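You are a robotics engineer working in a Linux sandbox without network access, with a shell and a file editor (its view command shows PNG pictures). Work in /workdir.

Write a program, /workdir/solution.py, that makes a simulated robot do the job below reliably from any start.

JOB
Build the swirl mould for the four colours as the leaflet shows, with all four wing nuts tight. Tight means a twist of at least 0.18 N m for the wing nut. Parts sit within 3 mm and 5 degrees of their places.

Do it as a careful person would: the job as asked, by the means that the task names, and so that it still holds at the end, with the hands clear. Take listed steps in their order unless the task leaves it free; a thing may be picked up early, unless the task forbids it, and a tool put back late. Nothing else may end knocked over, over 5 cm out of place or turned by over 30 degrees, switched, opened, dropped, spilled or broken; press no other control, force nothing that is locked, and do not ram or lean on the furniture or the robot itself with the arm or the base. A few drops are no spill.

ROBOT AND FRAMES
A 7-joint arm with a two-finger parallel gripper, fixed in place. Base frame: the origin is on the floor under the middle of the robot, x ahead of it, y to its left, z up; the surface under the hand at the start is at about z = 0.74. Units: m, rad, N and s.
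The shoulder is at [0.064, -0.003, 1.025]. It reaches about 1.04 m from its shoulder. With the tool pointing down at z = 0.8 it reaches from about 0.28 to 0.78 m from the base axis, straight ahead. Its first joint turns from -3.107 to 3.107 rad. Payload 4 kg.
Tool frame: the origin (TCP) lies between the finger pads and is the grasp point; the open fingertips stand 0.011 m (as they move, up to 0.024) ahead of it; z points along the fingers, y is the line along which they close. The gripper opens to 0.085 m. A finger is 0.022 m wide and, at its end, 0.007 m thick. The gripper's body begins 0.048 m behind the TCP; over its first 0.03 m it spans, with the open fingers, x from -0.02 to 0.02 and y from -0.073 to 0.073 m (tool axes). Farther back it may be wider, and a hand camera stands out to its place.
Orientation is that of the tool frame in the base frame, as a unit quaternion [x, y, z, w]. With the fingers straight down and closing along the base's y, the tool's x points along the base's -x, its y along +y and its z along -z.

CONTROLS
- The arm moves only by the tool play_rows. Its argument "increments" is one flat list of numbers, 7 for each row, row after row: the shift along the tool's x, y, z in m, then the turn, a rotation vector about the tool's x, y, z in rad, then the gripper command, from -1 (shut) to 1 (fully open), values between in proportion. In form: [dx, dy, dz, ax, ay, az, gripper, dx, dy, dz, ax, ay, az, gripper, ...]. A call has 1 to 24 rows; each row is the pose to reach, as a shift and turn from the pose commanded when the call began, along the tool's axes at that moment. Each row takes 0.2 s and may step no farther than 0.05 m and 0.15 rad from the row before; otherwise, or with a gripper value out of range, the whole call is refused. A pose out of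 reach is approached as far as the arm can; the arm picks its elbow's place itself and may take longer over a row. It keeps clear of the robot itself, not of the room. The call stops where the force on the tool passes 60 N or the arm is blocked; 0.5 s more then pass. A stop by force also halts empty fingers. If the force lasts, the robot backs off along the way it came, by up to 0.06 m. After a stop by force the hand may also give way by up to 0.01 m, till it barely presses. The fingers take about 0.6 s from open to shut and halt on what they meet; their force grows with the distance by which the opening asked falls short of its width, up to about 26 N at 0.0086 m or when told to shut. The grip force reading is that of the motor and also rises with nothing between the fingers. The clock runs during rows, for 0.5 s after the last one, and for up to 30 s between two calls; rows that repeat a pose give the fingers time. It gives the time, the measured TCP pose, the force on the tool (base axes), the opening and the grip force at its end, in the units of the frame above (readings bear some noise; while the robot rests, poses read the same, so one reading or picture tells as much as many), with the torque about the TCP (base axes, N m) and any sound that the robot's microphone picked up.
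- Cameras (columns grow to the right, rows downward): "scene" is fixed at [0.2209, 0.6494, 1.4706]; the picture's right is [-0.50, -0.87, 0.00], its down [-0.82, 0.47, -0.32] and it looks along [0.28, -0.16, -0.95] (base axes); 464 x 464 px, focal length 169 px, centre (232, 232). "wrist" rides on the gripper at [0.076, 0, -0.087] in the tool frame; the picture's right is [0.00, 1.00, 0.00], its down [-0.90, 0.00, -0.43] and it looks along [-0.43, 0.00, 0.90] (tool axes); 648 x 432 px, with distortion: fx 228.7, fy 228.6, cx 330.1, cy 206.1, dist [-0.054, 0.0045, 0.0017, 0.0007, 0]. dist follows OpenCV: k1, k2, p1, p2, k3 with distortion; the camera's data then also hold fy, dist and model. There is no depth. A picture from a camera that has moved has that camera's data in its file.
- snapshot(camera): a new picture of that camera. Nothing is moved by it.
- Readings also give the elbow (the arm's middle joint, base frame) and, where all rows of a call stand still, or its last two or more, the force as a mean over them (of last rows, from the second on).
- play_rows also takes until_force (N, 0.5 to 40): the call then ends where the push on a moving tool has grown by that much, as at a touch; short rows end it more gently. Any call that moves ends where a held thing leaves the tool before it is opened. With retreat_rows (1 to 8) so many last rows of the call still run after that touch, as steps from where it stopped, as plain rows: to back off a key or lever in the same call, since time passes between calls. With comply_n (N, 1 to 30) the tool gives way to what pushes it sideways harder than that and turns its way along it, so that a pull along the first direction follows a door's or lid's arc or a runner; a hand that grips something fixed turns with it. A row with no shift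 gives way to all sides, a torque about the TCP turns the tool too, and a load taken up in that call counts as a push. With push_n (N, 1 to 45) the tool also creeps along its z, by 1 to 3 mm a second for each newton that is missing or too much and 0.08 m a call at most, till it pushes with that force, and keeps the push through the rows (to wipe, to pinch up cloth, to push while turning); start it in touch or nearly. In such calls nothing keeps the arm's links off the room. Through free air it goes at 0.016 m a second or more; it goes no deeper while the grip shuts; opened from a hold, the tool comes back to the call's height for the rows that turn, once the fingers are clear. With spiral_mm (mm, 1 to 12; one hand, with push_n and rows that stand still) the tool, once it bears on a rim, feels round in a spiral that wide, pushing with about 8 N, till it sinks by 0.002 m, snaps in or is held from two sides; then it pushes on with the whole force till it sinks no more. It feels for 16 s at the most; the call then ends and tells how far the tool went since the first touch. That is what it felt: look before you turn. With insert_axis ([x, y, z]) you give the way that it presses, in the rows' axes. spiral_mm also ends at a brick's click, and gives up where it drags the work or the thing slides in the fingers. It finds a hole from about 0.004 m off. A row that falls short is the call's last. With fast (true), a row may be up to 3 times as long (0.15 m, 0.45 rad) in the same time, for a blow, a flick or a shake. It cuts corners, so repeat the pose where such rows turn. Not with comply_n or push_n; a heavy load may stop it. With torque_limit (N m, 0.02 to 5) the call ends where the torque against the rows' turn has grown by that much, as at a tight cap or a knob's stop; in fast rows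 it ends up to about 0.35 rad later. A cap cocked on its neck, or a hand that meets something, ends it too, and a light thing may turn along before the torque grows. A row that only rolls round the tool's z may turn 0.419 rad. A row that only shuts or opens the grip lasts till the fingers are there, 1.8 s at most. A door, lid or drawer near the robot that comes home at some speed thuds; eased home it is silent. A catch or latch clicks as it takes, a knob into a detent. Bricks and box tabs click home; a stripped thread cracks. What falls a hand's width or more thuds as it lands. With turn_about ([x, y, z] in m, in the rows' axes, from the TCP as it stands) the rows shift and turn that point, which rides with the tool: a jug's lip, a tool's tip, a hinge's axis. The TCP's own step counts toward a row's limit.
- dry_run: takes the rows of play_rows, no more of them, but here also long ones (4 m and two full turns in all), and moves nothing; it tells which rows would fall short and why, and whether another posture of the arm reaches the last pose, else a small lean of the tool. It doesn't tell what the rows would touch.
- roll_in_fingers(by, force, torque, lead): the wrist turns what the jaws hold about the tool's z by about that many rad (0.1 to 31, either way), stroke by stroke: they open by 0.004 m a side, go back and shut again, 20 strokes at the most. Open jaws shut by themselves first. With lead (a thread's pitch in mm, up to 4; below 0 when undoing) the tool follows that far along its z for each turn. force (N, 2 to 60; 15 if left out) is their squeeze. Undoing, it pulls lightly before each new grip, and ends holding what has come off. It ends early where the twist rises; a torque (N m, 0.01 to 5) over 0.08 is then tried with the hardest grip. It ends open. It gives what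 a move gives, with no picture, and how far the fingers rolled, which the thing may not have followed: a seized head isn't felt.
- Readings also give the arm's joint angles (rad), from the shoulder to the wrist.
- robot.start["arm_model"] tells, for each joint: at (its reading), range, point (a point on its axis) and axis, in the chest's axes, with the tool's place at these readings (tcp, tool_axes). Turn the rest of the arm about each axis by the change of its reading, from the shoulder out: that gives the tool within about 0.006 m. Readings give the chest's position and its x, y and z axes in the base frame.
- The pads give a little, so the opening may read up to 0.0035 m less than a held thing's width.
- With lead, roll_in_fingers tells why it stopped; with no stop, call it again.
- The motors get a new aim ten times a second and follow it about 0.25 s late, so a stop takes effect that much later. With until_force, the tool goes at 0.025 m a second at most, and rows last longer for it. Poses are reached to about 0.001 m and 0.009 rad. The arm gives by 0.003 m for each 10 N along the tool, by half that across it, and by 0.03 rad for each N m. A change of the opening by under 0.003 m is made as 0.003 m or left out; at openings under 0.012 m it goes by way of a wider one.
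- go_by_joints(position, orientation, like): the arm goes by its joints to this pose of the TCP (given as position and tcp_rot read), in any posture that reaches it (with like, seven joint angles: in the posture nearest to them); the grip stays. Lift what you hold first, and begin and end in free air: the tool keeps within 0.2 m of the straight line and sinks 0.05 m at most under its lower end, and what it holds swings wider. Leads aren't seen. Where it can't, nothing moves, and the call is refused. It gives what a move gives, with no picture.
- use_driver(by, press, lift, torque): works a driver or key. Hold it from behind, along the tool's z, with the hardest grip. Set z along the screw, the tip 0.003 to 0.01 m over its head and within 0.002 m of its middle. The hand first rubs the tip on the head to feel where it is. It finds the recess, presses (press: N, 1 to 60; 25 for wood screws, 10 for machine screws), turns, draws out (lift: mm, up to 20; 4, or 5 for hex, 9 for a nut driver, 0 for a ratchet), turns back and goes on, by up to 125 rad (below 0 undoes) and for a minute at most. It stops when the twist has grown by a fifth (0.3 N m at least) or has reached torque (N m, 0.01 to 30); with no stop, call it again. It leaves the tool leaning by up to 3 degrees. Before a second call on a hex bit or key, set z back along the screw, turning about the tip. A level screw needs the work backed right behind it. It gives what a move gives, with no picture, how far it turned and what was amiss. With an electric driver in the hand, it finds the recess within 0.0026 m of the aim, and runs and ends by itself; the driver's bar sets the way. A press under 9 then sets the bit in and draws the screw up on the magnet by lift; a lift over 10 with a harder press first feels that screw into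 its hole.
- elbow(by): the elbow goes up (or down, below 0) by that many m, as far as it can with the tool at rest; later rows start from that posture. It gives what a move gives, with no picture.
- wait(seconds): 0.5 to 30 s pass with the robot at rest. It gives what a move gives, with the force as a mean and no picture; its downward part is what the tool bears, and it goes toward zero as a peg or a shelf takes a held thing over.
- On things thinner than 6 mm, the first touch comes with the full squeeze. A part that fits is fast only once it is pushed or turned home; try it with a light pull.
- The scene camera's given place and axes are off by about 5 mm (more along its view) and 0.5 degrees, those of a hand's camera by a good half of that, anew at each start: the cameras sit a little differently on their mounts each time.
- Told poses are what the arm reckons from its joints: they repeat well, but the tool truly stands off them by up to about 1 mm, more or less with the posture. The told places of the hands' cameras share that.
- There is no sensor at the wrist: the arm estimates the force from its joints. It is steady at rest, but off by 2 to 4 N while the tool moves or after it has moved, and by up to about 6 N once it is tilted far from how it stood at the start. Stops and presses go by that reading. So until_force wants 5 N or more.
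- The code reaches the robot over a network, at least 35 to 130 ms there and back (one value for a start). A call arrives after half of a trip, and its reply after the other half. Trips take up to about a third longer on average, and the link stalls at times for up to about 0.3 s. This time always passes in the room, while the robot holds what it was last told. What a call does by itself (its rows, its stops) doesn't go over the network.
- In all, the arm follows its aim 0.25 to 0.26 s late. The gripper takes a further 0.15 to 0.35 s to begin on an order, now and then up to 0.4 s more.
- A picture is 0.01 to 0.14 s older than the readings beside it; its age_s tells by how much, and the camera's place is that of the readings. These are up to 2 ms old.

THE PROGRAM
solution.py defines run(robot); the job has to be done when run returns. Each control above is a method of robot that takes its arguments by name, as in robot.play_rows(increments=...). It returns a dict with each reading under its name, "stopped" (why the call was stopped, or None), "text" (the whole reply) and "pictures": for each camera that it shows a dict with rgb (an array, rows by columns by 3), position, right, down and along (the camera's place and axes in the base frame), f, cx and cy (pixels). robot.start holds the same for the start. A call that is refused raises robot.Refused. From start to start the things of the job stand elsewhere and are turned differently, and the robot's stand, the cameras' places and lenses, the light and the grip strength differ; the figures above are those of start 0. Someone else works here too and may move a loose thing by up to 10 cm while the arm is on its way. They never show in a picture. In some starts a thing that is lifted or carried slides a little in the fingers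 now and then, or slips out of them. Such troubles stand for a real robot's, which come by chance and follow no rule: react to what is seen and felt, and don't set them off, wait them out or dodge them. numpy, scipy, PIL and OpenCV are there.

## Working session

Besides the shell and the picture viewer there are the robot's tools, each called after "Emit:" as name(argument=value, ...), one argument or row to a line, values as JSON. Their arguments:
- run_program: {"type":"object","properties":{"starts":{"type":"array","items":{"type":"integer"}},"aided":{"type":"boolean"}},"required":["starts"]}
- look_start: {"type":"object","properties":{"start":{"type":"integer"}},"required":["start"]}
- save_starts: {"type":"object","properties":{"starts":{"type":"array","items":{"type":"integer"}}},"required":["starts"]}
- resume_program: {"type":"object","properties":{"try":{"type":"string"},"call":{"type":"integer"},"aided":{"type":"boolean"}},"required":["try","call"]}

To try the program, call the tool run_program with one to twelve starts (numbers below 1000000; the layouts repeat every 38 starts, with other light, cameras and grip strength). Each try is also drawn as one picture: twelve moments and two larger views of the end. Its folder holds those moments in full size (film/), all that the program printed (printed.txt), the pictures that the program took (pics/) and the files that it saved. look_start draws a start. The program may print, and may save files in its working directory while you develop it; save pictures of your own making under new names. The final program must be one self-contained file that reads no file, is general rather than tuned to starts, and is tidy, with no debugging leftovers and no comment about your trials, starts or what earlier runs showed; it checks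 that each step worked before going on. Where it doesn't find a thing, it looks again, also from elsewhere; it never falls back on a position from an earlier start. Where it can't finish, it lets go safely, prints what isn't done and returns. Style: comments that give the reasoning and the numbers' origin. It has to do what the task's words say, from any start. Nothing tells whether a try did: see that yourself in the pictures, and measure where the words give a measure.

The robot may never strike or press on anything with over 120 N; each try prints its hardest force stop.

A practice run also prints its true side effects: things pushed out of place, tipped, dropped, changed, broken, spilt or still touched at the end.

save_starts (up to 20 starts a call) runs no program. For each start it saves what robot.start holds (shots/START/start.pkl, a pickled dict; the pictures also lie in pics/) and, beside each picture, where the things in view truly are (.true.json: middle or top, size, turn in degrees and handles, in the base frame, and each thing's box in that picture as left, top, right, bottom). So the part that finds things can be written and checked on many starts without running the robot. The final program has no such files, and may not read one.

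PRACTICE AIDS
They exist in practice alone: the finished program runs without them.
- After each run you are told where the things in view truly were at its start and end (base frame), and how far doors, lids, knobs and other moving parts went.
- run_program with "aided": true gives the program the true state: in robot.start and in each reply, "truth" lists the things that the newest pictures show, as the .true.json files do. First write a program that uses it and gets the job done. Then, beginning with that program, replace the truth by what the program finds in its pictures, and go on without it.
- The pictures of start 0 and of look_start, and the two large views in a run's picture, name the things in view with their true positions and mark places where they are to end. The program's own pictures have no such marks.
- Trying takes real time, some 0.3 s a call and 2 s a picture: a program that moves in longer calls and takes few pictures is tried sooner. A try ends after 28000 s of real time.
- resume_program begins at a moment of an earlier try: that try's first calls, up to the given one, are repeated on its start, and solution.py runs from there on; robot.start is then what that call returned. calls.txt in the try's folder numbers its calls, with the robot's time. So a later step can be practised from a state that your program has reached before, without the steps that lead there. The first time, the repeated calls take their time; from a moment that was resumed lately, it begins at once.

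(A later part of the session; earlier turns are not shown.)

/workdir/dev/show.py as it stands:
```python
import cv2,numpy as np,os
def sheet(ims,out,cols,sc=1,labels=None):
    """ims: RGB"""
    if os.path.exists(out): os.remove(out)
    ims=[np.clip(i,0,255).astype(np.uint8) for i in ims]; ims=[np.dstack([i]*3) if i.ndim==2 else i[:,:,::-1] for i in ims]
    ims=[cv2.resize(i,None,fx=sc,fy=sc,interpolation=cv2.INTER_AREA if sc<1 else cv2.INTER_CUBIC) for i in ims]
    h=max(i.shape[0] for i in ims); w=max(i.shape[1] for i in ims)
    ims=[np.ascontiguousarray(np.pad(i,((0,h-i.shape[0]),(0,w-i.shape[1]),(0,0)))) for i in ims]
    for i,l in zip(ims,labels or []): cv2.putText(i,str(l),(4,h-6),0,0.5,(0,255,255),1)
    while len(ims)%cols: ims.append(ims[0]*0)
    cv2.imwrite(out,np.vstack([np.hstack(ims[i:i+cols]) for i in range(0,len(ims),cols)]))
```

```bash
cd /workdir; cmp solution.py /tmp/final_b.py && echo clean; cd dev; cat > t_end.py <<'EOF'
# the program's own picture after each nut was tightened: the last picture before a long gap in the numbering is the one before screwing
import sys,glob,cv2
from show import sheet
ims=[];labels=[]
for d in sorted(glob.glob(f'/workdir/runs/{sys.argv[1]}_start*')):
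    if len(sys.argv)>2 and d.split('start')[1] not in sys.argv[2:]: continue
    fs=sorted(glob.glob(d+'/pics/*_wrist.png'),key=lambda f:int(f.split('/')[-1].split('_')[0]))
    ns=[int(f.split('/')[-1].split('_')[0]) for f in fs]
    after=[i for i in range(1,len(ns)) if ns[i]-ns[i-1]>35]
    print(d,[(ns[i-1],ns[i]) for i in after])
    for i in after[-4:]:
        ims.append(cv2.imread(fs[i])[:,:,::-1][60:330,160:500]); labels.append(f"{d.split('start')[1]} #{ns[i]}")
sheet(ims,'/tmp/a.png',4,1.0,labels)
EOF
python t_end.py 039
```

```text
clean
/workdir/runs/039_start138 [(502, 566), (603, 666), (702, 766), (820, 883)]
/workdir/runs/039_start139 [(512, 576), (608, 672), (715, 779), (815, 874)]
/workdir/runs/039_start140 [(490, 555), (592, 656), (696, 759), (795, 858)]
/workdir/runs/039_start141 [(463, 528), (567, 631), (669, 733), (779, 842)]
/workdir/runs/039_start142 [(676, 739), (773, 837), (915, 973), (1035, 1097)]
/workdir/runs/039_start143 [(472, 537), (572, 636), (673, 741), (798, 857)]
/workdir/runs/039_start144 [(506, 571), (607, 671), (702, 766), (799, 862)]
```

View /tmp/a.png

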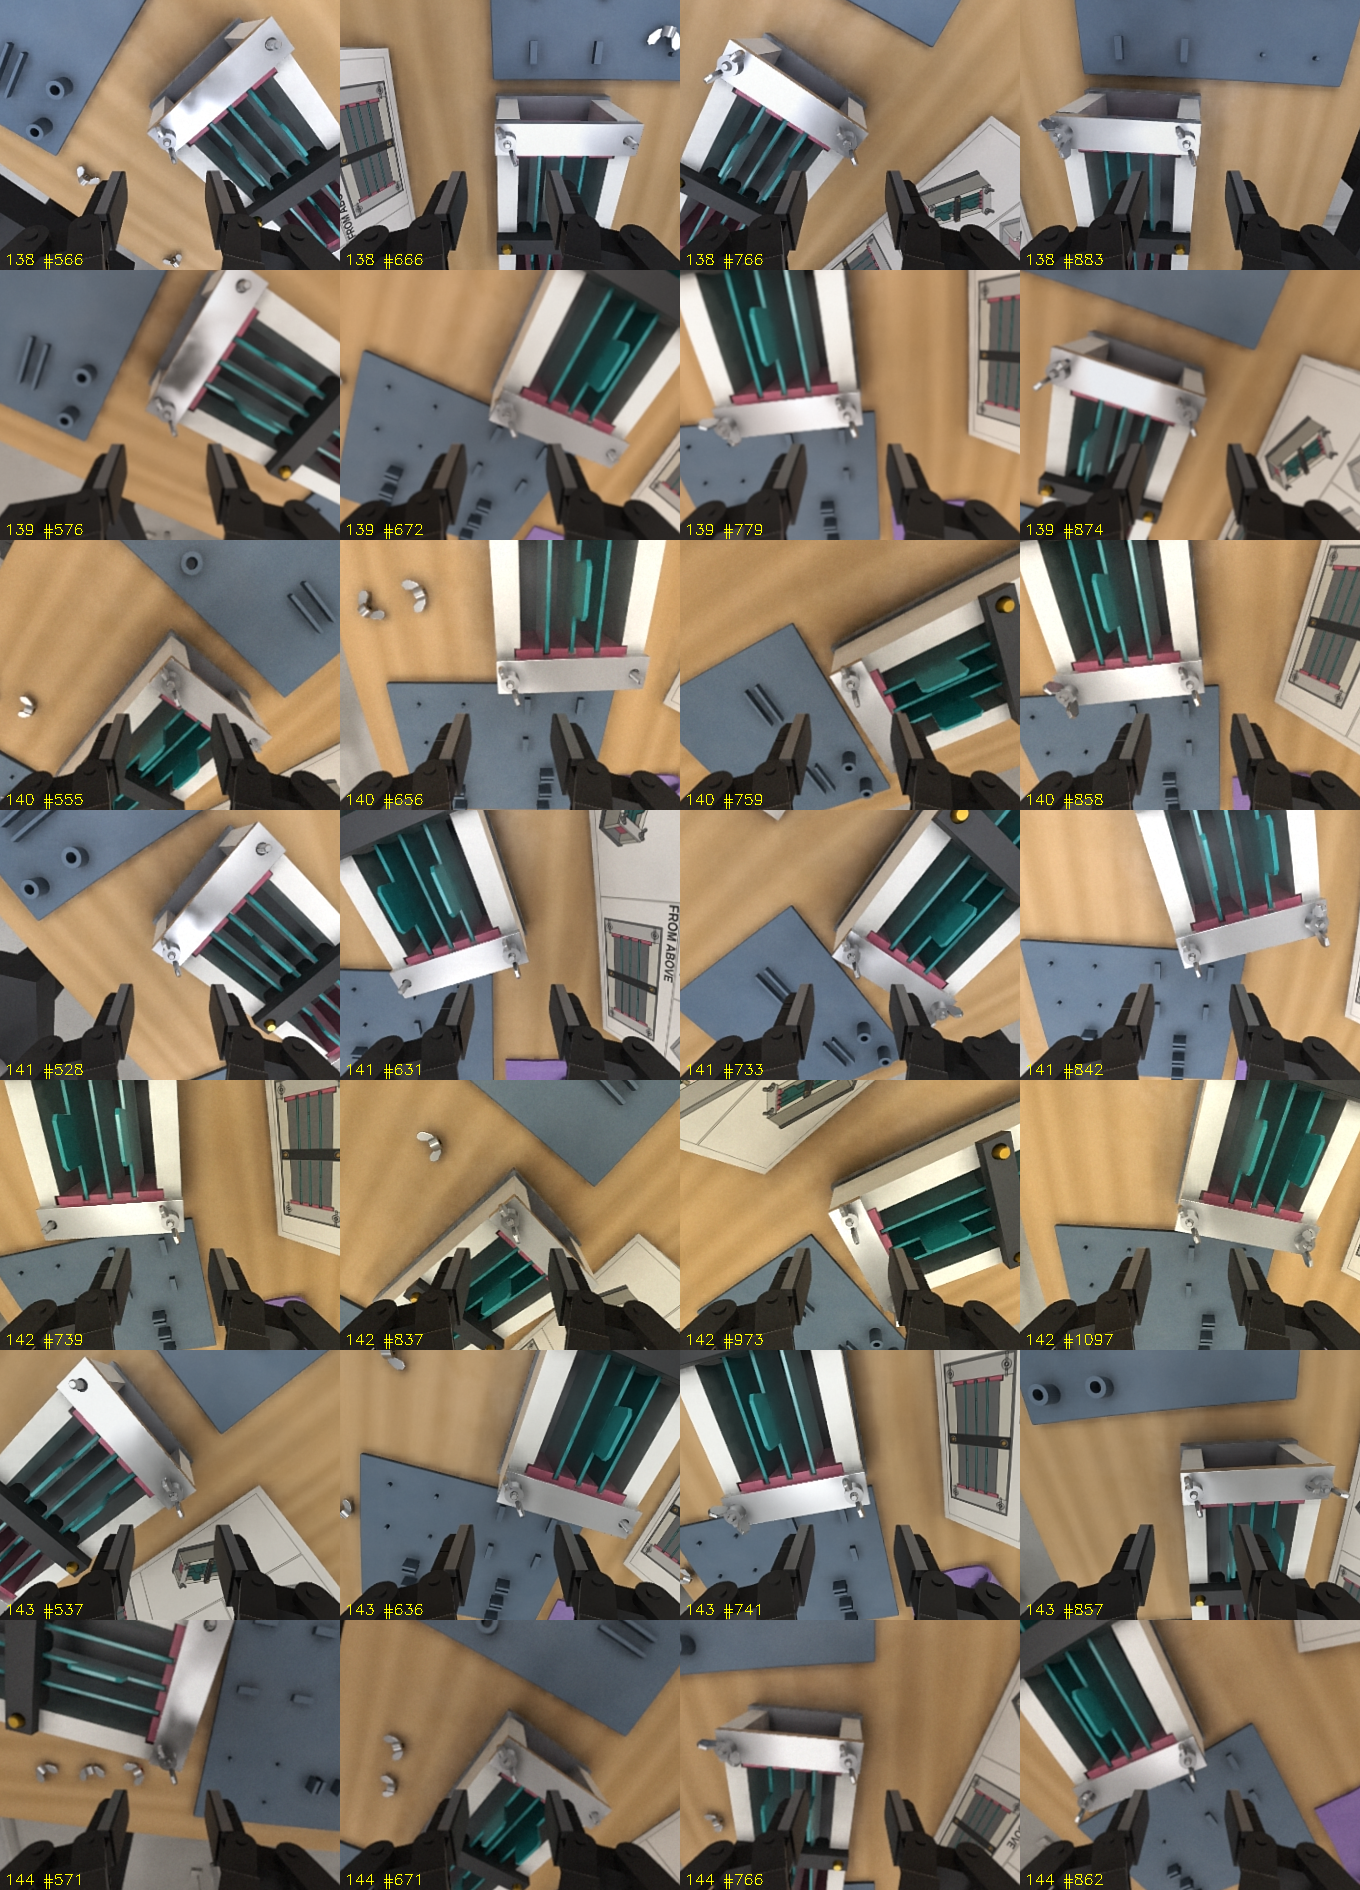

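View /workdir/runs/039_start142/film.png

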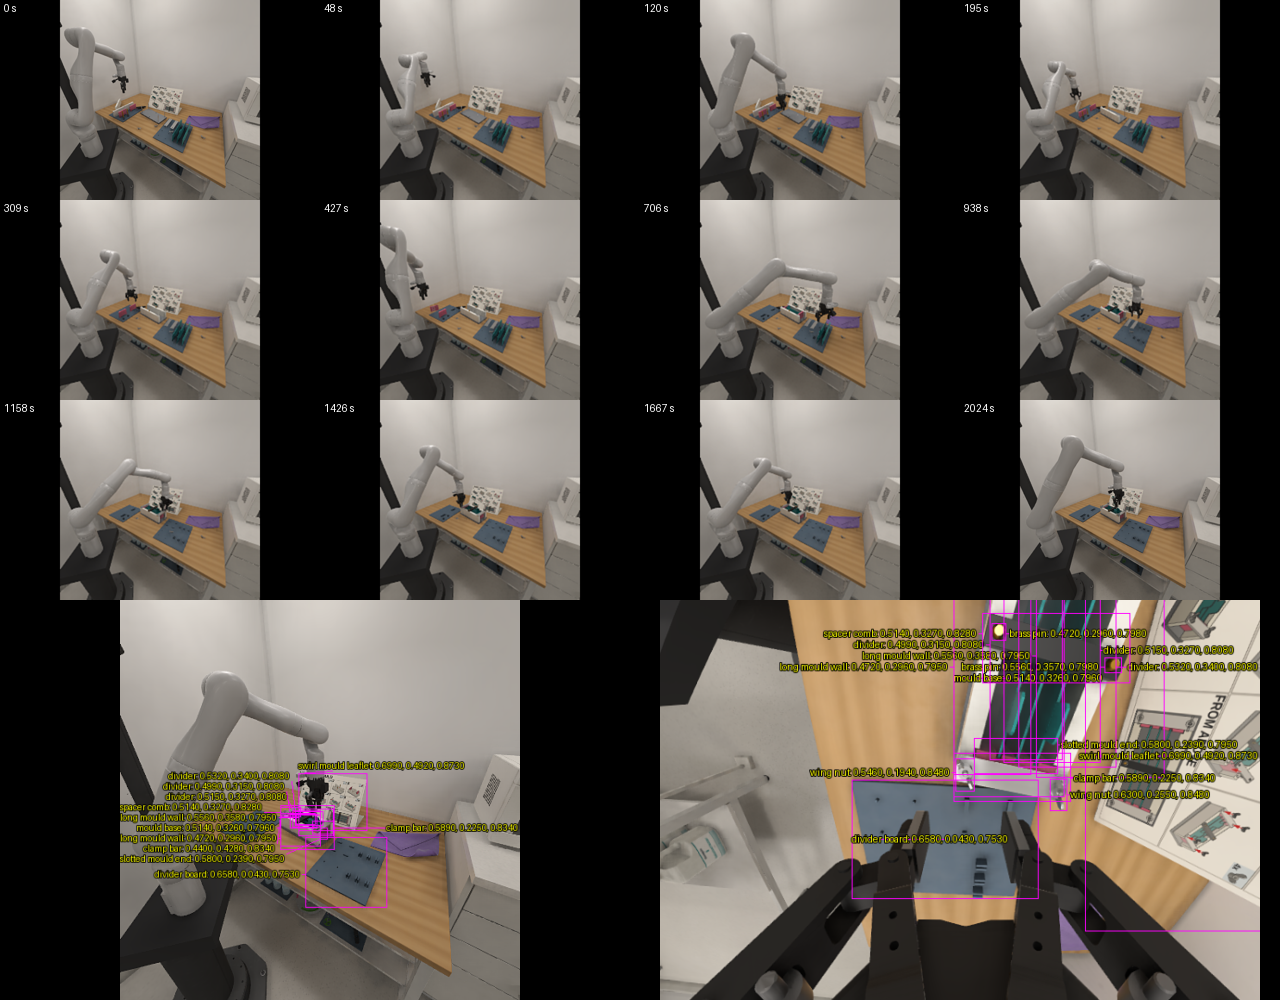

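Emit:
run_program(
  starts=[145,146,147,148,149,150,151],
)

```text
start 145: the program ran to its end; ended at 3705 s after 1805 calls; force stops 0; side effects: none; picture: runs/040_start145/film.png
truly, at the start (base frame, m): mould base middle [0.52, 0.395, 0.796], turned 64.0 degrees; brass pin middle [0.261, 0.397, 0.798], turned -44.0 degrees; brass pin middle [0.302, 0.441, 0.798], turned -44.0 degrees; long mould wall middle [0.132, 0.668, 0.78], turned 82.0 degrees; long mould wall middle [0.249, 0.567, 0.783], turned 46.0 degrees; slotted mould end middle [0.245, 0.468, 0.783], turned 46.0 degrees; slotted mould end middle [0.348, 0.576, 0.783], turned 46.0 degrees; divider middle [0.746, 0.105, 0.796], turned 46.0 degrees; divider middle [0.774, 0.079, 0.796], turned -134.0 degrees; divider middle [0.801, 0.052, 0.796], turned 46.0 degrees; spacer comb middle [0.438, 0.564, 0.762], turned -154.0 degrees; clamp bar middle [0.708, 0.24, 0.76], turned -44.0 degrees; clamp bar middle [0.754, 0.195, 0.76], turned -44.0 degrees; wing nut middle [0.678, 0.328, 0.747], turned 146.0 degrees; mould wall board middle [0.271, 0.546, 0.756], turned -44.0 degrees
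truly, at the end (base frame, m): mould base middle [0.474, 0.355, 0.796], turned 72.0 degrees; brass pin middle [0.425, 0.371, 0.798], turned -147.0 degrees; brass pin middle [0.524, 0.339, 0.798], turned 88.0 degrees; long mould wall middle [0.524, 0.34, 0.795], turned 72.0 degrees; long mould wall middle [0.425, 0.371, 0.795], turned -108.0 degrees; slotted mould end middle [0.442, 0.25, 0.795], turned -18.0 degrees; slotted mould end middle [0.509, 0.46, 0.795], turned 163.0 degrees; divider middle [0.495, 0.348, 0.808], turned 72.0 degrees; divider middle [0.475, 0.356, 0.808], turned -108.0 degrees; divider middle [0.456, 0.362, 0.808], turned 72.0 degrees; spacer comb middle [0.475, 0.355, 0.828], turned -18.0 degrees; clamp bar middle [0.437, 0.236, 0.834], turned -108.0 degrees; clamp bar middle [0.512, 0.475, 0.834], turned -107.0 degrees; wing nut middle [0.463, 0.491, 0.848], turned 27.0 degrees; wing nut middle [0.486, 0.22, 0.848], turned 37.0 degrees; mould wall board middle [0.271, 0.546, 0.756], turned -44.0 degrees
Setback: the nut slipped out of the fingers.
Setback: the nut has moved in the fingers.
Setback: the nut has moved in the fingers.
Setback: the nut had to be put down.
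Setback: the nut is not where it was.
Setback: no nut is found that can be taken.
Setback: the nut is not where it was.
Setback: the nut is not where it was.
Setback: no nut is found that can be taken.
Setback: no nut is found that can be taken.
Setback: no nut is found that can be taken.
Setback: no nut is found that can be taken.
Setback: the nut is not where it was.
Setback: no nut is found that can be taken.
Setback: no nut is found that can be taken.
Setback: no nut is found that can be taken.
Setback: no nut is found that can be taken.
Setback: no nut is found that can be taken.
Setback: no nut is found that can be taken.
Setback: no nut is found that can be taken.
Setback: no nut is found that can be taken.
Not done: 1 nut(s) to put in.

start 146: the program ran to its end; ended at 1530 s after 788 calls; force stops 0; side effects: none; picture: runs/040_start146/film.png
truly, at the start (base frame, m): mould base middle [0.556, 0.367, 0.796], turned -45.0 degrees; brass pin middle [0.255, 0.369, 0.798], turned -47.0 degrees; brass pin middle [0.299, 0.41, 0.798], turned -47.0 degrees; long mould wall middle [0.126, 0.646, 0.775], turned -129.0 degrees; long mould wall middle [0.254, 0.539, 0.783], turned 43.0 degrees; slotted mould end middle [0.243, 0.44, 0.783], turned 43.0 degrees; slotted mould end middle [0.353, 0.543, 0.783], turned 43.0 degrees; divider middle [0.72, 0.071, 0.796], turned 45.0 degrees; divider middle [0.747, 0.044, 0.796], turned -135.0 degrees; divider middle [0.774, 0.017, 0.796], turned 45.0 degrees; spacer comb middle [0.39, 0.331, 0.754], turned -65.0 degrees; clamp bar middle [0.683, 0.207, 0.76], turned -45.0 degrees; clamp bar middle [0.729, 0.161, 0.76], turned -45.0 degrees; wing nut middle [0.557, -0.038, 0.747], turned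 4.0 degrees; wing nut middle [0.411, 0.14, 0.747], turned -35.0 degrees; wing nut middle [0.341, 0.216, 0.747], turned 172.0 degrees
truly, at the end (base frame, m): mould base middle [0.549, 0.36, 0.796], turned -49.0 degrees; brass pin middle [0.509, 0.326, 0.798], turned 143.0 degrees; brass pin middle [0.588, 0.394, 0.798], turned 29.0 degrees; long mould wall middle [0.509, 0.326, 0.795], turned -49.0 degrees; long mould wall middle [0.588, 0.394, 0.795], turned 131.0 degrees; slotted mould end middle [0.477, 0.444, 0.795], turned -139.0 degrees; slotted mould end middle [0.621, 0.277, 0.795], turned 41.0 degrees; divider middle [0.533, 0.347, 0.808], turned 131.0 degrees; divider middle [0.549, 0.361, 0.808], turned -49.0 degrees; divider middle [0.565, 0.373, 0.808], turned 131.0 degrees; spacer comb middle [0.549, 0.361, 0.828], turned 41.0 degrees; clamp bar middle [0.632, 0.265, 0.834], turned -49.0 degrees; clamp bar middle [0.467, 0.455, 0.834], turned -49.0 degrees; wing nut middle [0.592, 0.231, 0.848], turned 146.0 degrees; wing nut middle [0.427, 0.421, 0.848], turned -91.0 degrees; wing nut middle [0.505, 0.489, 0.848], turned 32.0 degrees
The mould is built and its four nuts are tight.

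start 147: the program ran to its end; ended at 748 s after 496 calls; force stops 0; side effects: none; picture: runs/040_start147/film.png
truly, at the start (base frame, m): mould base middle [0.564, 0.326, 0.796], turned -48.0 degrees; brass pin middle [0.243, 0.291, 0.798], turned -39.0 degrees; brass pin middle [0.281, 0.337, 0.798], turned -39.0 degrees; long mould wall middle [0.103, 0.561, 0.775], turned 60.0 degrees; long mould wall middle [0.22, 0.459, 0.783], turned 51.0 degrees; slotted mould end middle [0.222, 0.36, 0.783], turned 51.0 degrees; slotted mould end middle [0.317, 0.476, 0.783], turned 51.0 degrees; divider middle [0.713, -0.011, 0.796], turned 45.0 degrees; divider middle [0.74, -0.038, 0.796], turned -135.0 degrees; divider middle [0.766, -0.065, 0.796], turned 45.0 degrees; spacer comb middle [0.396, 0.146, 0.754], turned 80.0 degrees; clamp bar middle [0.676, 0.124, 0.76], turned -45.0 degrees; clamp bar middle [0.722, 0.078, 0.76], turned -45.0 degrees; wing nut middle [0.501, -0.024, 0.75], turned 14.0 degrees; mould wall board middle [0.243, 0.44, 0.756], turned -39.0 degrees
truly, at the end (base frame, m): mould base middle [0.564, 0.326, 0.796], turned -48.0 degrees; brass pin middle [0.243, 0.291, 0.798], turned -39.0 degrees; long mould wall middle [0.103, 0.561, 0.775], turned 60.0 degrees; long mould wall middle [0.22, 0.459, 0.783], turned 51.0 degrees; slotted mould end middle [0.222, 0.36, 0.783], turned 51.0 degrees; slotted mould end middle [0.317, 0.476, 0.783], turned 51.0 degrees; divider middle [0.713, -0.011, 0.796], turned 45.0 degrees; divider middle [0.74, -0.038, 0.796], turned -135.0 degrees; divider middle [0.766, -0.065, 0.796], turned 45.0 degrees; spacer comb middle [0.396, 0.146, 0.754], turned 80.0 degrees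; clamp bar middle [0.676, 0.124, 0.76], turned -45.0 degrees; clamp bar middle [0.722, 0.078, 0.76], turned -45.0 degrees; mould wall board middle [0.243, 0.44, 0.756], turned -39.0 degrees
Setback: the mould is not in sight.
Setback: the mould is not in sight.
Setback: the mould is not in sight.
Setback: the mould is not in sight.
Setback: the mould is not in sight.
Setback: the mould is not in sight.
Setback: the mould is not in sight.
Setback: the mould is not in sight.
Setback: the mould is not in sight.
Setback: the mould is not in sight.
Setback: the mould is not in sight.
Setback: the mould is not in sight.
Setback: the mould is not in sight.
Setback: the mould is not in sight.
Setback: the mould is not in sight.
Setback: the mould is not in sight.
Not done: 2 wall(s) to put in, 2 pin(s) to put in, 2 end(s) to put in, 3 divider(s) to put in, 1 comb(s) to put in, 2 bar(s) to put in, 4 nut(s) to put in.

start 148: the program ran to its end; ended at 1679 s after 853 calls; force stops 0; side effects: none; picture: runs/040_start148/film.png
truly, at the start (base frame, m): mould base middle [0.539, 0.376, 0.796], turned 63.0 degrees; long mould wall middle [0.123, 0.691, 0.775], turned 46.0 degrees; long mould wall middle [0.242, 0.578, 0.783], turned 48.0 degrees; slotted mould end middle [0.241, 0.479, 0.783], turned 48.0 degrees; slotted mould end middle [0.34, 0.591, 0.783], turned 48.0 degrees; divider middle [0.713, 0.13, 0.796], turned 45.0 degrees; divider middle [0.74, 0.103, 0.796], turned -135.0 degrees; divider middle [0.767, 0.076, 0.796], turned 45.0 degrees; spacer comb middle [0.467, 0.553, 0.754], turned 79.0 degrees; clamp bar middle [0.676, 0.266, 0.76], turned -45.0 degrees; clamp bar middle [0.722, 0.22, 0.76], turned -45.0 degrees; wing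 nut middle [0.795, -0.043, 0.747], turned -121.0 degrees; wing nut middle [0.637, 0.135, 0.758], turned -50.0 degrees; wing nut middle [0.866, 0.039, 0.747], turned 40.0 degrees; wing nut middle [0.909, 0.077, 0.747], turned -7.0 degrees; divider board middle [0.694, 0.149, 0.753], turned -45.0 degrees
truly, at the end (base frame, m): mould base middle [0.485, 0.343, 0.796], turned 75.0 degrees; brass pin middle [0.436, 0.357, 0.798], turned 67.0 degrees; long mould wall middle [0.436, 0.357, 0.795], turned -105.0 degrees; long mould wall middle [0.536, 0.33, 0.795], turned 75.0 degrees; slotted mould end middle [0.516, 0.449, 0.795], turned 164.0 degrees; slotted mould end middle [0.457, 0.238, 0.795], turned -16.0 degrees; divider middle [0.506, 0.339, 0.808], turned -105.0 degrees; divider middle [0.466, 0.35, 0.808], turned -105.0 degrees; divider middle [0.487, 0.344, 0.808], turned 75.0 degrees; spacer comb middle [0.486, 0.344, 0.828], turned -15.0 degrees; clamp bar middle [0.519, 0.465, 0.834], turned 75.0 degrees; clamp bar middle [0.453, 0.222, 0.834], turned -105.0 degrees; wing nut middle [0.569, 0.451, 0.848], turned 143.0 degrees; wing nut middle [0.468, 0.479, 0.848], turned -135.0 degrees; wing nut middle [0.402, 0.236, 0.848], turned 9.0 degrees; wing nut middle [0.502, 0.208, 0.848], turned -168.0 degrees
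The mould is built and its four nuts are tight.

start 149: the program ran to its end; ended at 1797 s after 912 calls; force stops 0; side effects: none; picture: runs/040_start149/film.png
truly, at the start (base frame, m): mould base middle [0.47, 0.38, 0.796], turned 22.0 degrees; brass pin middle [0.179, 0.415, 0.798], turned -49.0 degrees; brass pin middle [0.224, 0.455, 0.798], turned -49.0 degrees; long mould wall middle [0.079, 0.658, 0.781], turned -169.0 degrees; long mould wall middle [0.184, 0.585, 0.783], turned 41.0 degrees; slotted mould end middle [0.17, 0.487, 0.783], turned 41.0 degrees; slotted mould end middle [0.283, 0.585, 0.783], turned 41.0 degrees; divider middle [0.642, 0.13, 0.796], turned 45.0 degrees; divider middle [0.669, 0.103, 0.796], turned -135.0 degrees; divider middle [0.696, 0.076, 0.796], turned 45.0 degrees; spacer comb middle [0.346, 0.488, 0.751], turned 36.0 degrees; clamp bar middle [0.605, 0.266, 0.76], turned -45.0 degrees; clamp bar middle [0.651, 0.22, 0.76], turned -45.0 degrees; wing nut middle [0.456, 0.094, 0.749], turned 142.0 degrees; wing nut middle [0.346, 0.225, 0.747], turned 27.0 degrees; mould wall board middle [0.204, 0.562, 0.756], turned -49.0 degrees
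truly, at the end (base frame, m): mould base middle [0.457, 0.365, 0.796], turned 21.0 degrees; brass pin middle [0.475, 0.316, 0.798], turned -41.0 degrees; long mould wall middle [0.439, 0.414, 0.795], turned -159.0 degrees; long mould wall middle [0.475, 0.316, 0.795], turned 21.0 degrees; slotted mould end middle [0.56, 0.405, 0.795], turned 111.0 degrees; slotted mould end middle [0.354, 0.327, 0.795], turned -70.0 degrees; divider middle [0.449, 0.386, 0.808], turned -159.0 degrees; divider middle [0.465, 0.347, 0.808], turned -159.0 degrees; divider middle [0.457, 0.366, 0.808], turned 21.0 degrees; spacer comb middle [0.457, 0.365, 0.828], turned -69.0 degrees; clamp bar middle [0.339, 0.321, 0.834], turned -159.0 degrees; clamp bar middle [0.575, 0.41, 0.834], turned -159.0 degrees; wing nut middle [0.321, 0.369, 0.848], turned 6.0 degrees; wing nut middle [0.593, 0.361, 0.848], turned 24.0 degrees; wing nut middle [0.357, 0.272, 0.848], turned -23.0 degrees; mould wall board middle [0.204, 0.563, 0.756], turned -49.0 degrees
Setback: the comb has slid far in the fingers.
Setback: something lies where the comb was to be set down.
Setback: the comb had to be put down.
The mould is built and its four nuts are tight.

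start 150: the program ran to its end; ended at 1602 s after 797 calls; force stops 0; side effects: none; picture: runs/040_start150/film.png
truly, at the start (base frame, m): mould base middle [0.462, 0.496, 0.796], turned -46.0 degrees; brass pin middle [0.157, 0.464, 0.798], turned -45.0 degrees; brass pin middle [0.199, 0.506, 0.798], turned -45.0 degrees; long mould wall middle [0.006, 0.687, 0.78], turned 18.0 degrees; long mould wall middle [0.149, 0.633, 0.783], turned 45.0 degrees; slotted mould end middle [0.142, 0.534, 0.783], turned 45.0 degrees; slotted mould end middle [0.248, 0.641, 0.783], turned 45.0 degrees; divider middle [0.613, 0.175, 0.796], turned 48.0 degrees; divider middle [0.641, 0.149, 0.796], turned -132.0 degrees; divider middle [0.669, 0.124, 0.796], turned 48.0 degrees; spacer comb middle [0.272, 0.492, 0.758], turned 141.0 degrees; clamp bar middle [0.569, 0.308, 0.76], turned -42.0 degrees; clamp bar middle [0.617, 0.265, 0.76], turned -42.0 degrees; wing nut middle [0.348, 0.306, 0.747], turned 41.0 degrees; wing nut middle [0.558, 0.203, 0.755], turned 140.0 degrees; wing nut middle [0.261, 0.423, 0.747], turned 108.0 degrees
truly, at the end (base frame, m): mould base middle [0.44, 0.471, 0.796], turned -44.0 degrees; brass pin middle [0.475, 0.509, 0.798], turned 151.0 degrees; brass pin middle [0.404, 0.434, 0.798], turned -96.0 degrees; long mould wall middle [0.475, 0.509, 0.795], turned 136.0 degrees; long mould wall middle [0.403, 0.433, 0.795], turned -44.0 degrees; slotted mould end middle [0.36, 0.547, 0.795], turned -134.0 degrees; slotted mould end middle [0.518, 0.394, 0.795], turned 46.0 degrees; divider middle [0.454, 0.486, 0.808], turned 136.0 degrees; divider middle [0.439, 0.471, 0.808], turned -44.0 degrees; divider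 middle [0.425, 0.455, 0.808], turned 136.0 degrees; spacer comb middle [0.44, 0.471, 0.828], turned -134.0 degrees; clamp bar middle [0.35, 0.559, 0.834], turned -44.0 degrees; clamp bar middle [0.531, 0.384, 0.834], turned -44.0 degrees; wing nut middle [0.385, 0.596, 0.848], turned 174.0 degrees; wing nut middle [0.494, 0.346, 0.848], turned 162.0 degrees; wing nut middle [0.566, 0.421, 0.848], turned 152.0 degrees
The mould is built and its four nuts are tight.

start 151: the program ran to its end; ended at 1784 s after 945 calls; force stops 0; side effects: none; picture: runs/040_start151/film.png
truly, at the start (base frame, m): mould base middle [0.504, -0.127, 0.796], turned -23.0 degrees; brass pin middle [0.343, 0.081, 0.798], turned -92.0 degrees; brass pin middle [0.403, 0.079, 0.798], turned -92.0 degrees; long mould wall middle [0.545, 0.252, 0.783], turned -179.0 degrees; long mould wall middle [0.427, 0.179, 0.783], turned -4.0 degrees; slotted mould end middle [0.385, 0.14, 0.783], turned -2.0 degrees; slotted mould end middle [0.535, 0.136, 0.783], turned -2.0 degrees; divider middle [0.446, -0.462, 0.796], turned 0.0 degrees; divider middle [0.446, -0.5, 0.796], turned 180.0 degrees; divider middle [0.446, -0.538, 0.796], turned 0.0 degrees; spacer comb middle [0.295, -0.071, 0.754], turned -87.0 degrees; clamp bar middle [0.516, -0.34, 0.76], turned -90.0 degrees; clamp bar middle [0.516, -0.405, 0.76], turned -90.0 degrees; wing nut middle [0.52, -0.602, 0.747], turned 109.0 degrees; wing nut middle [0.396, -0.405, 0.758], turned -95.0 degrees; wing nut middle [0.292, -0.234, 0.747], turned -34.0 degrees
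truly, at the end (base frame, m): mould base middle [0.502, -0.128, 0.796], turned -24.0 degrees; brass pin middle [0.522, -0.08, 0.798], turned 45.0 degrees; long mould wall middle [0.522, -0.08, 0.795], turned 157.0 degrees; long mould wall middle [0.481, -0.175, 0.795], turned -23.0 degrees; slotted mould end middle [0.4, -0.083, 0.795], turned -114.0 degrees; slotted mould end middle [0.602, -0.172, 0.795], turned 67.0 degrees; divider middle [0.493, -0.147, 0.808], turned -24.0 degrees; divider middle [0.501, -0.128, 0.808], turned 156.0 degrees; divider middle [0.51, -0.108, 0.808], turned -24.0 degrees; spacer comb middle [0.502, -0.127, 0.828], turned -113.0 degrees; clamp bar middle [0.386, -0.078, 0.834], turned 157.0 degrees; clamp bar middle [0.617, -0.177, 0.834], turned 156.0 degrees; wing nut middle [0.638, -0.13, 0.848], turned -174.0 degrees; wing nut middle [0.365, -0.125, 0.848], turned 107.0 degrees; wing nut middle [0.407, -0.03, 0.848], turned -74.0 degrees; mould wall board middle [0.461, 0.173, 0.756], turned -92.0 degrees
Setback: the nut is not where it was.
Setback: the arm did not get where it should (stopped in row 24: the held thing left the tool; the commanded pose is now the measured one).
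The mould is built and its four nuts are tight.
```

```bash
cd /workdir; ls runs/040_start147/pics | grep png | head -32 | tr '\n' ' '; head -50 runs/040_start147/calls.txt | tr '\n' ';'; cat src/40_vision.py
```

```text
000_scene.png 000_wrist.png 002_scene.png 003_wrist.png 005_wrist.png 008_wrist.png 010_wrist.png 012_wrist.png 016_wrist.png 021_wrist.png 027_wrist.png 030_wrist.png 032_wrist.png 035_wrist.png 037_wrist.png 040_wrist.png 043_wrist.png 045_wrist.png 047_wrist.png 050_wrist.png 053_wrist.png 058_wrist.png 063_wrist.png 066_wrist.png 068_wrist.png 071_wrist.png 073_wrist.png 076_wrist.png 080_wrist.png 083_wrist.png 086_wrist.png 088_wrist.png 1 1.6 s play_rows;2 1.6 s snapshot;3 1.7 s snapshot;4 5.7 s play_rows;5 5.7 s snapshot;6 7.9 s play_rows;7 8.0 s snapshot;8 10.4 s play_rows;9 10.4 s snapshot;10 12.8 s play_rows;11 12.9 s snapshot;12 15.2 s play_rows;13 16.1 s elbow;14 16.2 s snapshot;15 17.1 s elbow;16 19.4 s play_rows;17 20.3 s elbow;18 20.4 s snapshot;19 22.6 s elbow;20 28.0 s play_rows;21 30.6 s play_rows;22 32.9 s elbow;23 33.0 s snapshot;24 35.8 s play_rows;25 35.8 s snapshot;26 38.6 s play_rows;27 38.7 s snapshot;28 41.5 s play_rows;29 41.5 s snapshot;30 44.3 s play_rows;31 44.4 s snapshot;32 46.8 s play_rows;33 46.8 s snapshot;34 51.9 s play_rows;35 51.9 s snapshot;36 53.7 s play_rows;37 53.8 s snapshot;38 56.2 s play_rows;39 56.2 s snapshot;40 58.6 s play_rows;41 58.7 s snapshot;42 61.0 s play_rows;43 61.9 s elbow;44 62.0 s snapshot;45 62.9 s elbow;46 65.2 s play_rows;47 66.1 s elbow;48 66.2 s snapshot;49 69.3 s elbow;50 74.7 s play_rows;# ---------------------------------------------------------------------------
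# Seeing: pictures from the hand camera, and the fit of a shape's edges to them.
# ---------------------------------------------------------------------------


def sample(image, pixels, how=cv2.INTER_LINEAR):
    """Values of an image at a two-dimensional array of (column, row) pairs."""
    return cv2.remap(image, pixels.astype(np.float32), None, how, borderMode=cv2.BORDER_REPLICATE)


class Picture:
    def __init__(self, data, tool, opening, mount):
        self.rgb = np.asarray(data["rgb"], np.float32)
        self.focal = np.array([data["f"], data.get("fy", data["f"])])
        self.centre = np.array([data["cx"], data["cy"]]) - 0.5  # told from the first pixel's corner
        self.distortion = data.get("dist", np.zeros(5))
        self.tool, self.opening = tool, opening
        self.hand = placed(np.vstack([fingers(opening), BODY]), self.tool)
        self.set_mount(mount)

    def set_mount(self, mount):
        self.place = self.tool @ mount
        self.eye = self.place[:3, 3]

    def project(self, points):
        """Pixels of points in the base frame. Points behind or far beside the camera land off the picture."""
        local = (points - self.eye) @ self.place[:3, :3]
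        x, y = np.moveaxis(np.clip(local[..., :2] / np.maximum(local[..., 2:], 1e-3), -2.2, 2.2), -1, 0)
        k1, k2, p1, p2 = self.distortion[:4]
        square = x * x + y * y
        radial = 1 + square * (k1 + k2 * square)
        bent = np.stack([x * radial + 2 * p1 * x * y + p2 * (square + 2 * x * x),
                         y * radial + 2 * p2 * x * y + p1 * (square + 2 * y * y)], axis=-1)
        return bent * self.focal + self.centre

    def inside(self, pixels, margin=3):
        rows, columns = self.rgb.shape[:2]
        return np.all((pixels > margin) & (pixels < (columns - 1 - margin, rows - 1 - margin)), axis=-1)


def camera_place(data):
    axes = np.c_[data["right"], data["down"], data["along"]]
    return pose(data["position"], Rotation.from_matrix(axes).as_rotvec())


def seen_edges(shape, T, picture, others):
    """Points and tangents, in the shape's frame, of the edges that the picture should show."""
    points, tangents, one, other = shape.edges.transpose(1, 0, 2)
    sight = unit(carry(inv(T), picture.eye) - points)
    sideways = np.cross(tangents, sight)
    points = points + shape.radii[:, None] * unit(sideways)
    # A face seen at under 3 degrees, or an edge seen end on, gives no line of its own.
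    keep = (np.maximum((one * sight).sum(1), (other * sight).sum(1)) > 0.05) | (shape.radii != 0)
    keep &= (np.linalg.norm(sideways, axis=1) > 0.2) & picture.inside(picture.project(carry(T, points)))
    boxes = np.vstack([placed(shape.cores, T), others, NO_BOXES if shape.name == "pads" else picture.hand])
    lifted = points + 1.5 * MM * sight
    keep[keep] = ~hidden(carry(T, lifted[keep]), picture.eye, boxes)
    return points[keep], tangents[keep]


PROFILE_STEP = 0.25  # px


class Trace:
    """One picture's contrast across a shape's edges, and how each edge moves as the shape does."""

    def __init__(self, picture, points, tangents, frame, reach):
        self.pixels = picture.project(points)
        along = unit(picture.project(points + 0.1 * MM * tangents) - self.pixels)
        self.across = along[:, ::-1] * (1, -1)
        moves = picture.project(points + 0.1 * MM * np.eye(3)[:, None]) - self.pixels
        self.pull = (moves * self.across).sum(2).T / (0.1 * MM)
        self.points = points
        self.rates = self.rates_in(frame)
        self.offsets = np.arange(-reach, reach + 1e-6, PROFILE_STEP)
        taps = np.arange(-reach - 0.5, reach + 0.5 + 1e-6, PROFILE_STEP)
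        line = self.pixels[:, None] + taps[:, None] * self.across[:, None]
        profile = sum(sample(picture.rgb, line + k * along[:, None], cv2.INTER_CUBIC) for k in (-1, 0, 1)) / 3
        change = np.linalg.norm(profile[:, 4:] - profile[:, :-4], axis=2)
        # Contrast is taken against the brightness, so that dark parts count too.
        self.contrast = change / (profile[:, 2:-2].mean(2) + 40)
        self.change = change

    def rates_in(self, frame):
        """Pixels that each edge moves for a shift along, or a turn about, the axes of a frame."""
        axes = frame[:3, :3]
        return np.hstack([self.pull @ axes, np.cross(self.points - frame[:3, 3], self.pull) @ axes])

    def peaks(self):
        """Offset of the edge nearest to each sample, in px, and its contrast."""
        rows = np.arange(len(self.change))
        last = len(self.offsets) - 2
        at = np.argmax(self.change * np.exp(-0.5 * (self.offsets / self.offsets[-1]) ** 2), axis=1).clip(1, last)
        for _ in range(3):
            at = (at + np.argmax(self.change[rows[:, None], at[:, None] + (-1, 0, 1)], axis=1) - 1).clip(1, last)
        before, top, after = self.change[rows[:, None], at[:, None] + (-1, 0, 1)].T
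        fine = np.clip(0.5 * (before - after) / np.minimum(before - 2 * top + after, -1e-6), -1, 1)
        return self.offsets[at] + PROFILE_STEP * fine, self.contrast[rows, at] * (top >= np.maximum(before, after))


Fit = namedtuple("Fit", "pose support count")
FAINT = 0.09  # contrast of an edge that is just told from the grain


def settle(lines, change, spread):
    """One step of least squares. Faint edges and those far from the model count little."""
    rates = np.vstack([line.rates for line in lines]) * spread
    offsets, contrast = np.hstack([line.peaks() for line in lines])
    weighted = rates.T * contrast**2 / (contrast**2 + FAINT**2) / (1 + (offsets / (0.3 * lines[0].offsets[-1])) ** 2)
    return change + spread * np.linalg.solve(weighted @ rates + np.eye(len(spread)), weighted @ offsets - change / spread)


def best_change(lines, spread):
    """The change, within the spread, that brings most contrast under the edges: a narrowing random search."""
    rates = np.vstack([line.rates for line in lines])
    contrast = np.vstack([line.contrast for line in lines])
    some = slice(None, None, len(rates) // 500 + 1)
    rates, merit = rates[some], (contrast / (contrast + 2 * FAINT))[some]
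    merit[:, [0, -1]] = 0
    rows, middle = np.arange(len(rates)), merit.shape[1] // 2
    random = np.random.default_rng(0)
    best = np.zeros((1, len(spread)))
    for scale in (1.0, 0.4, 0.15):
        trials = np.vstack([best, random.normal(best[random.integers(len(best), size=1200)], scale)])
        at = np.rint((trials * spread) @ rates.T / PROFILE_STEP + middle).astype(int).clip(0, 2 * middle)
        best = trials[np.argsort(0.002 * (trials**2).sum(1) - merit[rows, at].mean(1))[:12]]
    return best[0] * spread


def fit(shape, T, pictures, others, spread, frame=None, search=6):
    """Lays the shape's edges on the pictures, starting from the pose T.

    spread holds how far T may be off: three shifts and three turns in the given frame, or else
    about the shape's middle. A search over that range, up to `search` px, picks the right lines; least squares
    then settles on them. support is the share of the expected edges that were found in place.
    """
    spread = np.asarray(spread, float)
    if frame is None:
        frame = pose(carry(T, corners(shape.boxes).mean(0)))
    seen = [(picture, *seen_edges(shape, T, picture, others)) for picture in pictures]
    seen = [entry for entry in seen if len(entry[1]) >= 6]
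    if not seen:
        return Fit(T, 0.0, 0)

    def posed(change):
        return frame @ pose(change[:3], change[3:]) @ inv(frame) @ T

    def traces(change, reach):
        now = posed(change)
        return [Trace(picture, carry(now, points), tangents @ now[:3, :3].T, frame, reach)
                for picture, points, tangents in seen]

    change = best_change(traces(np.zeros(6), search), spread) if search else np.zeros(6)
    for reach in (2.5, 1.75, 1.5):
        change = settle(traces(change, reach), change, spread)
    lines = traces(change, 1.5)
    offsets, contrast = np.hstack([line.peaks() for line in lines])
    return Fit(posed(settle(lines, change, spread)), np.mean((np.abs(offsets) < 0.8) & (contrast > FAINT)), len(offsets))


def calibrate(pictures, mount, base):
    """The camera's true place on the hand, from pictures taken with open jaws.

    The finger pads fix where it sits. The base, which lies flat and stays put from one picture to
    the next, fixes how it is turned. The unknowns are six for the mount and six for the base.
    """
    shape = pads(np.mean([picture.opening for picture in pictures]))

    def traces(change, reach, with_base):
        lines = []
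        for picture in pictures:
            picture.set_mount(mount @ pose(change[:3], change[3:6]))
            for target, T in [(shape, picture.tool), (BASE, base @ pose(change[6:9], change[9:]))][:1 + with_base]:
                points, tangents = seen_edges(target, T, picture, NO_BOXES)
                if len(points) > 20:
                    lines.append(Trace(picture, carry(T, points), tangents @ T[:3, :3].T, T, reach))
                    lines[-1].rates = np.hstack([-lines[-1].rates_in(picture.place), (target is BASE) * lines[-1].rates])
        return lines

    change = best_change(traces(np.zeros(12), 22, False), np.array([3 * MM] * 3 + [0] * 9))
    change += best_change(traces(change, 6, True), np.array([0.3 * MM] * 3 + [0.3 * DEG] * 3 + [3 * MM, 3 * MM, 0, 0, 0, 0.5 * DEG]))
    spread = np.array([4 * MM] * 3 + [0.4 * DEG] * 3 + [5 * MM, 5 * MM, 0.5 * MM, 0.03 * DEG, 0.03 * DEG, 1 * DEG])
    for reach in (2.5, 2.5, 1.75, 1.5, 1.5):
        change = settle(traces(change, reach, True), change, spread)
    return mount @ pose(change[:3], change[3:6])
```

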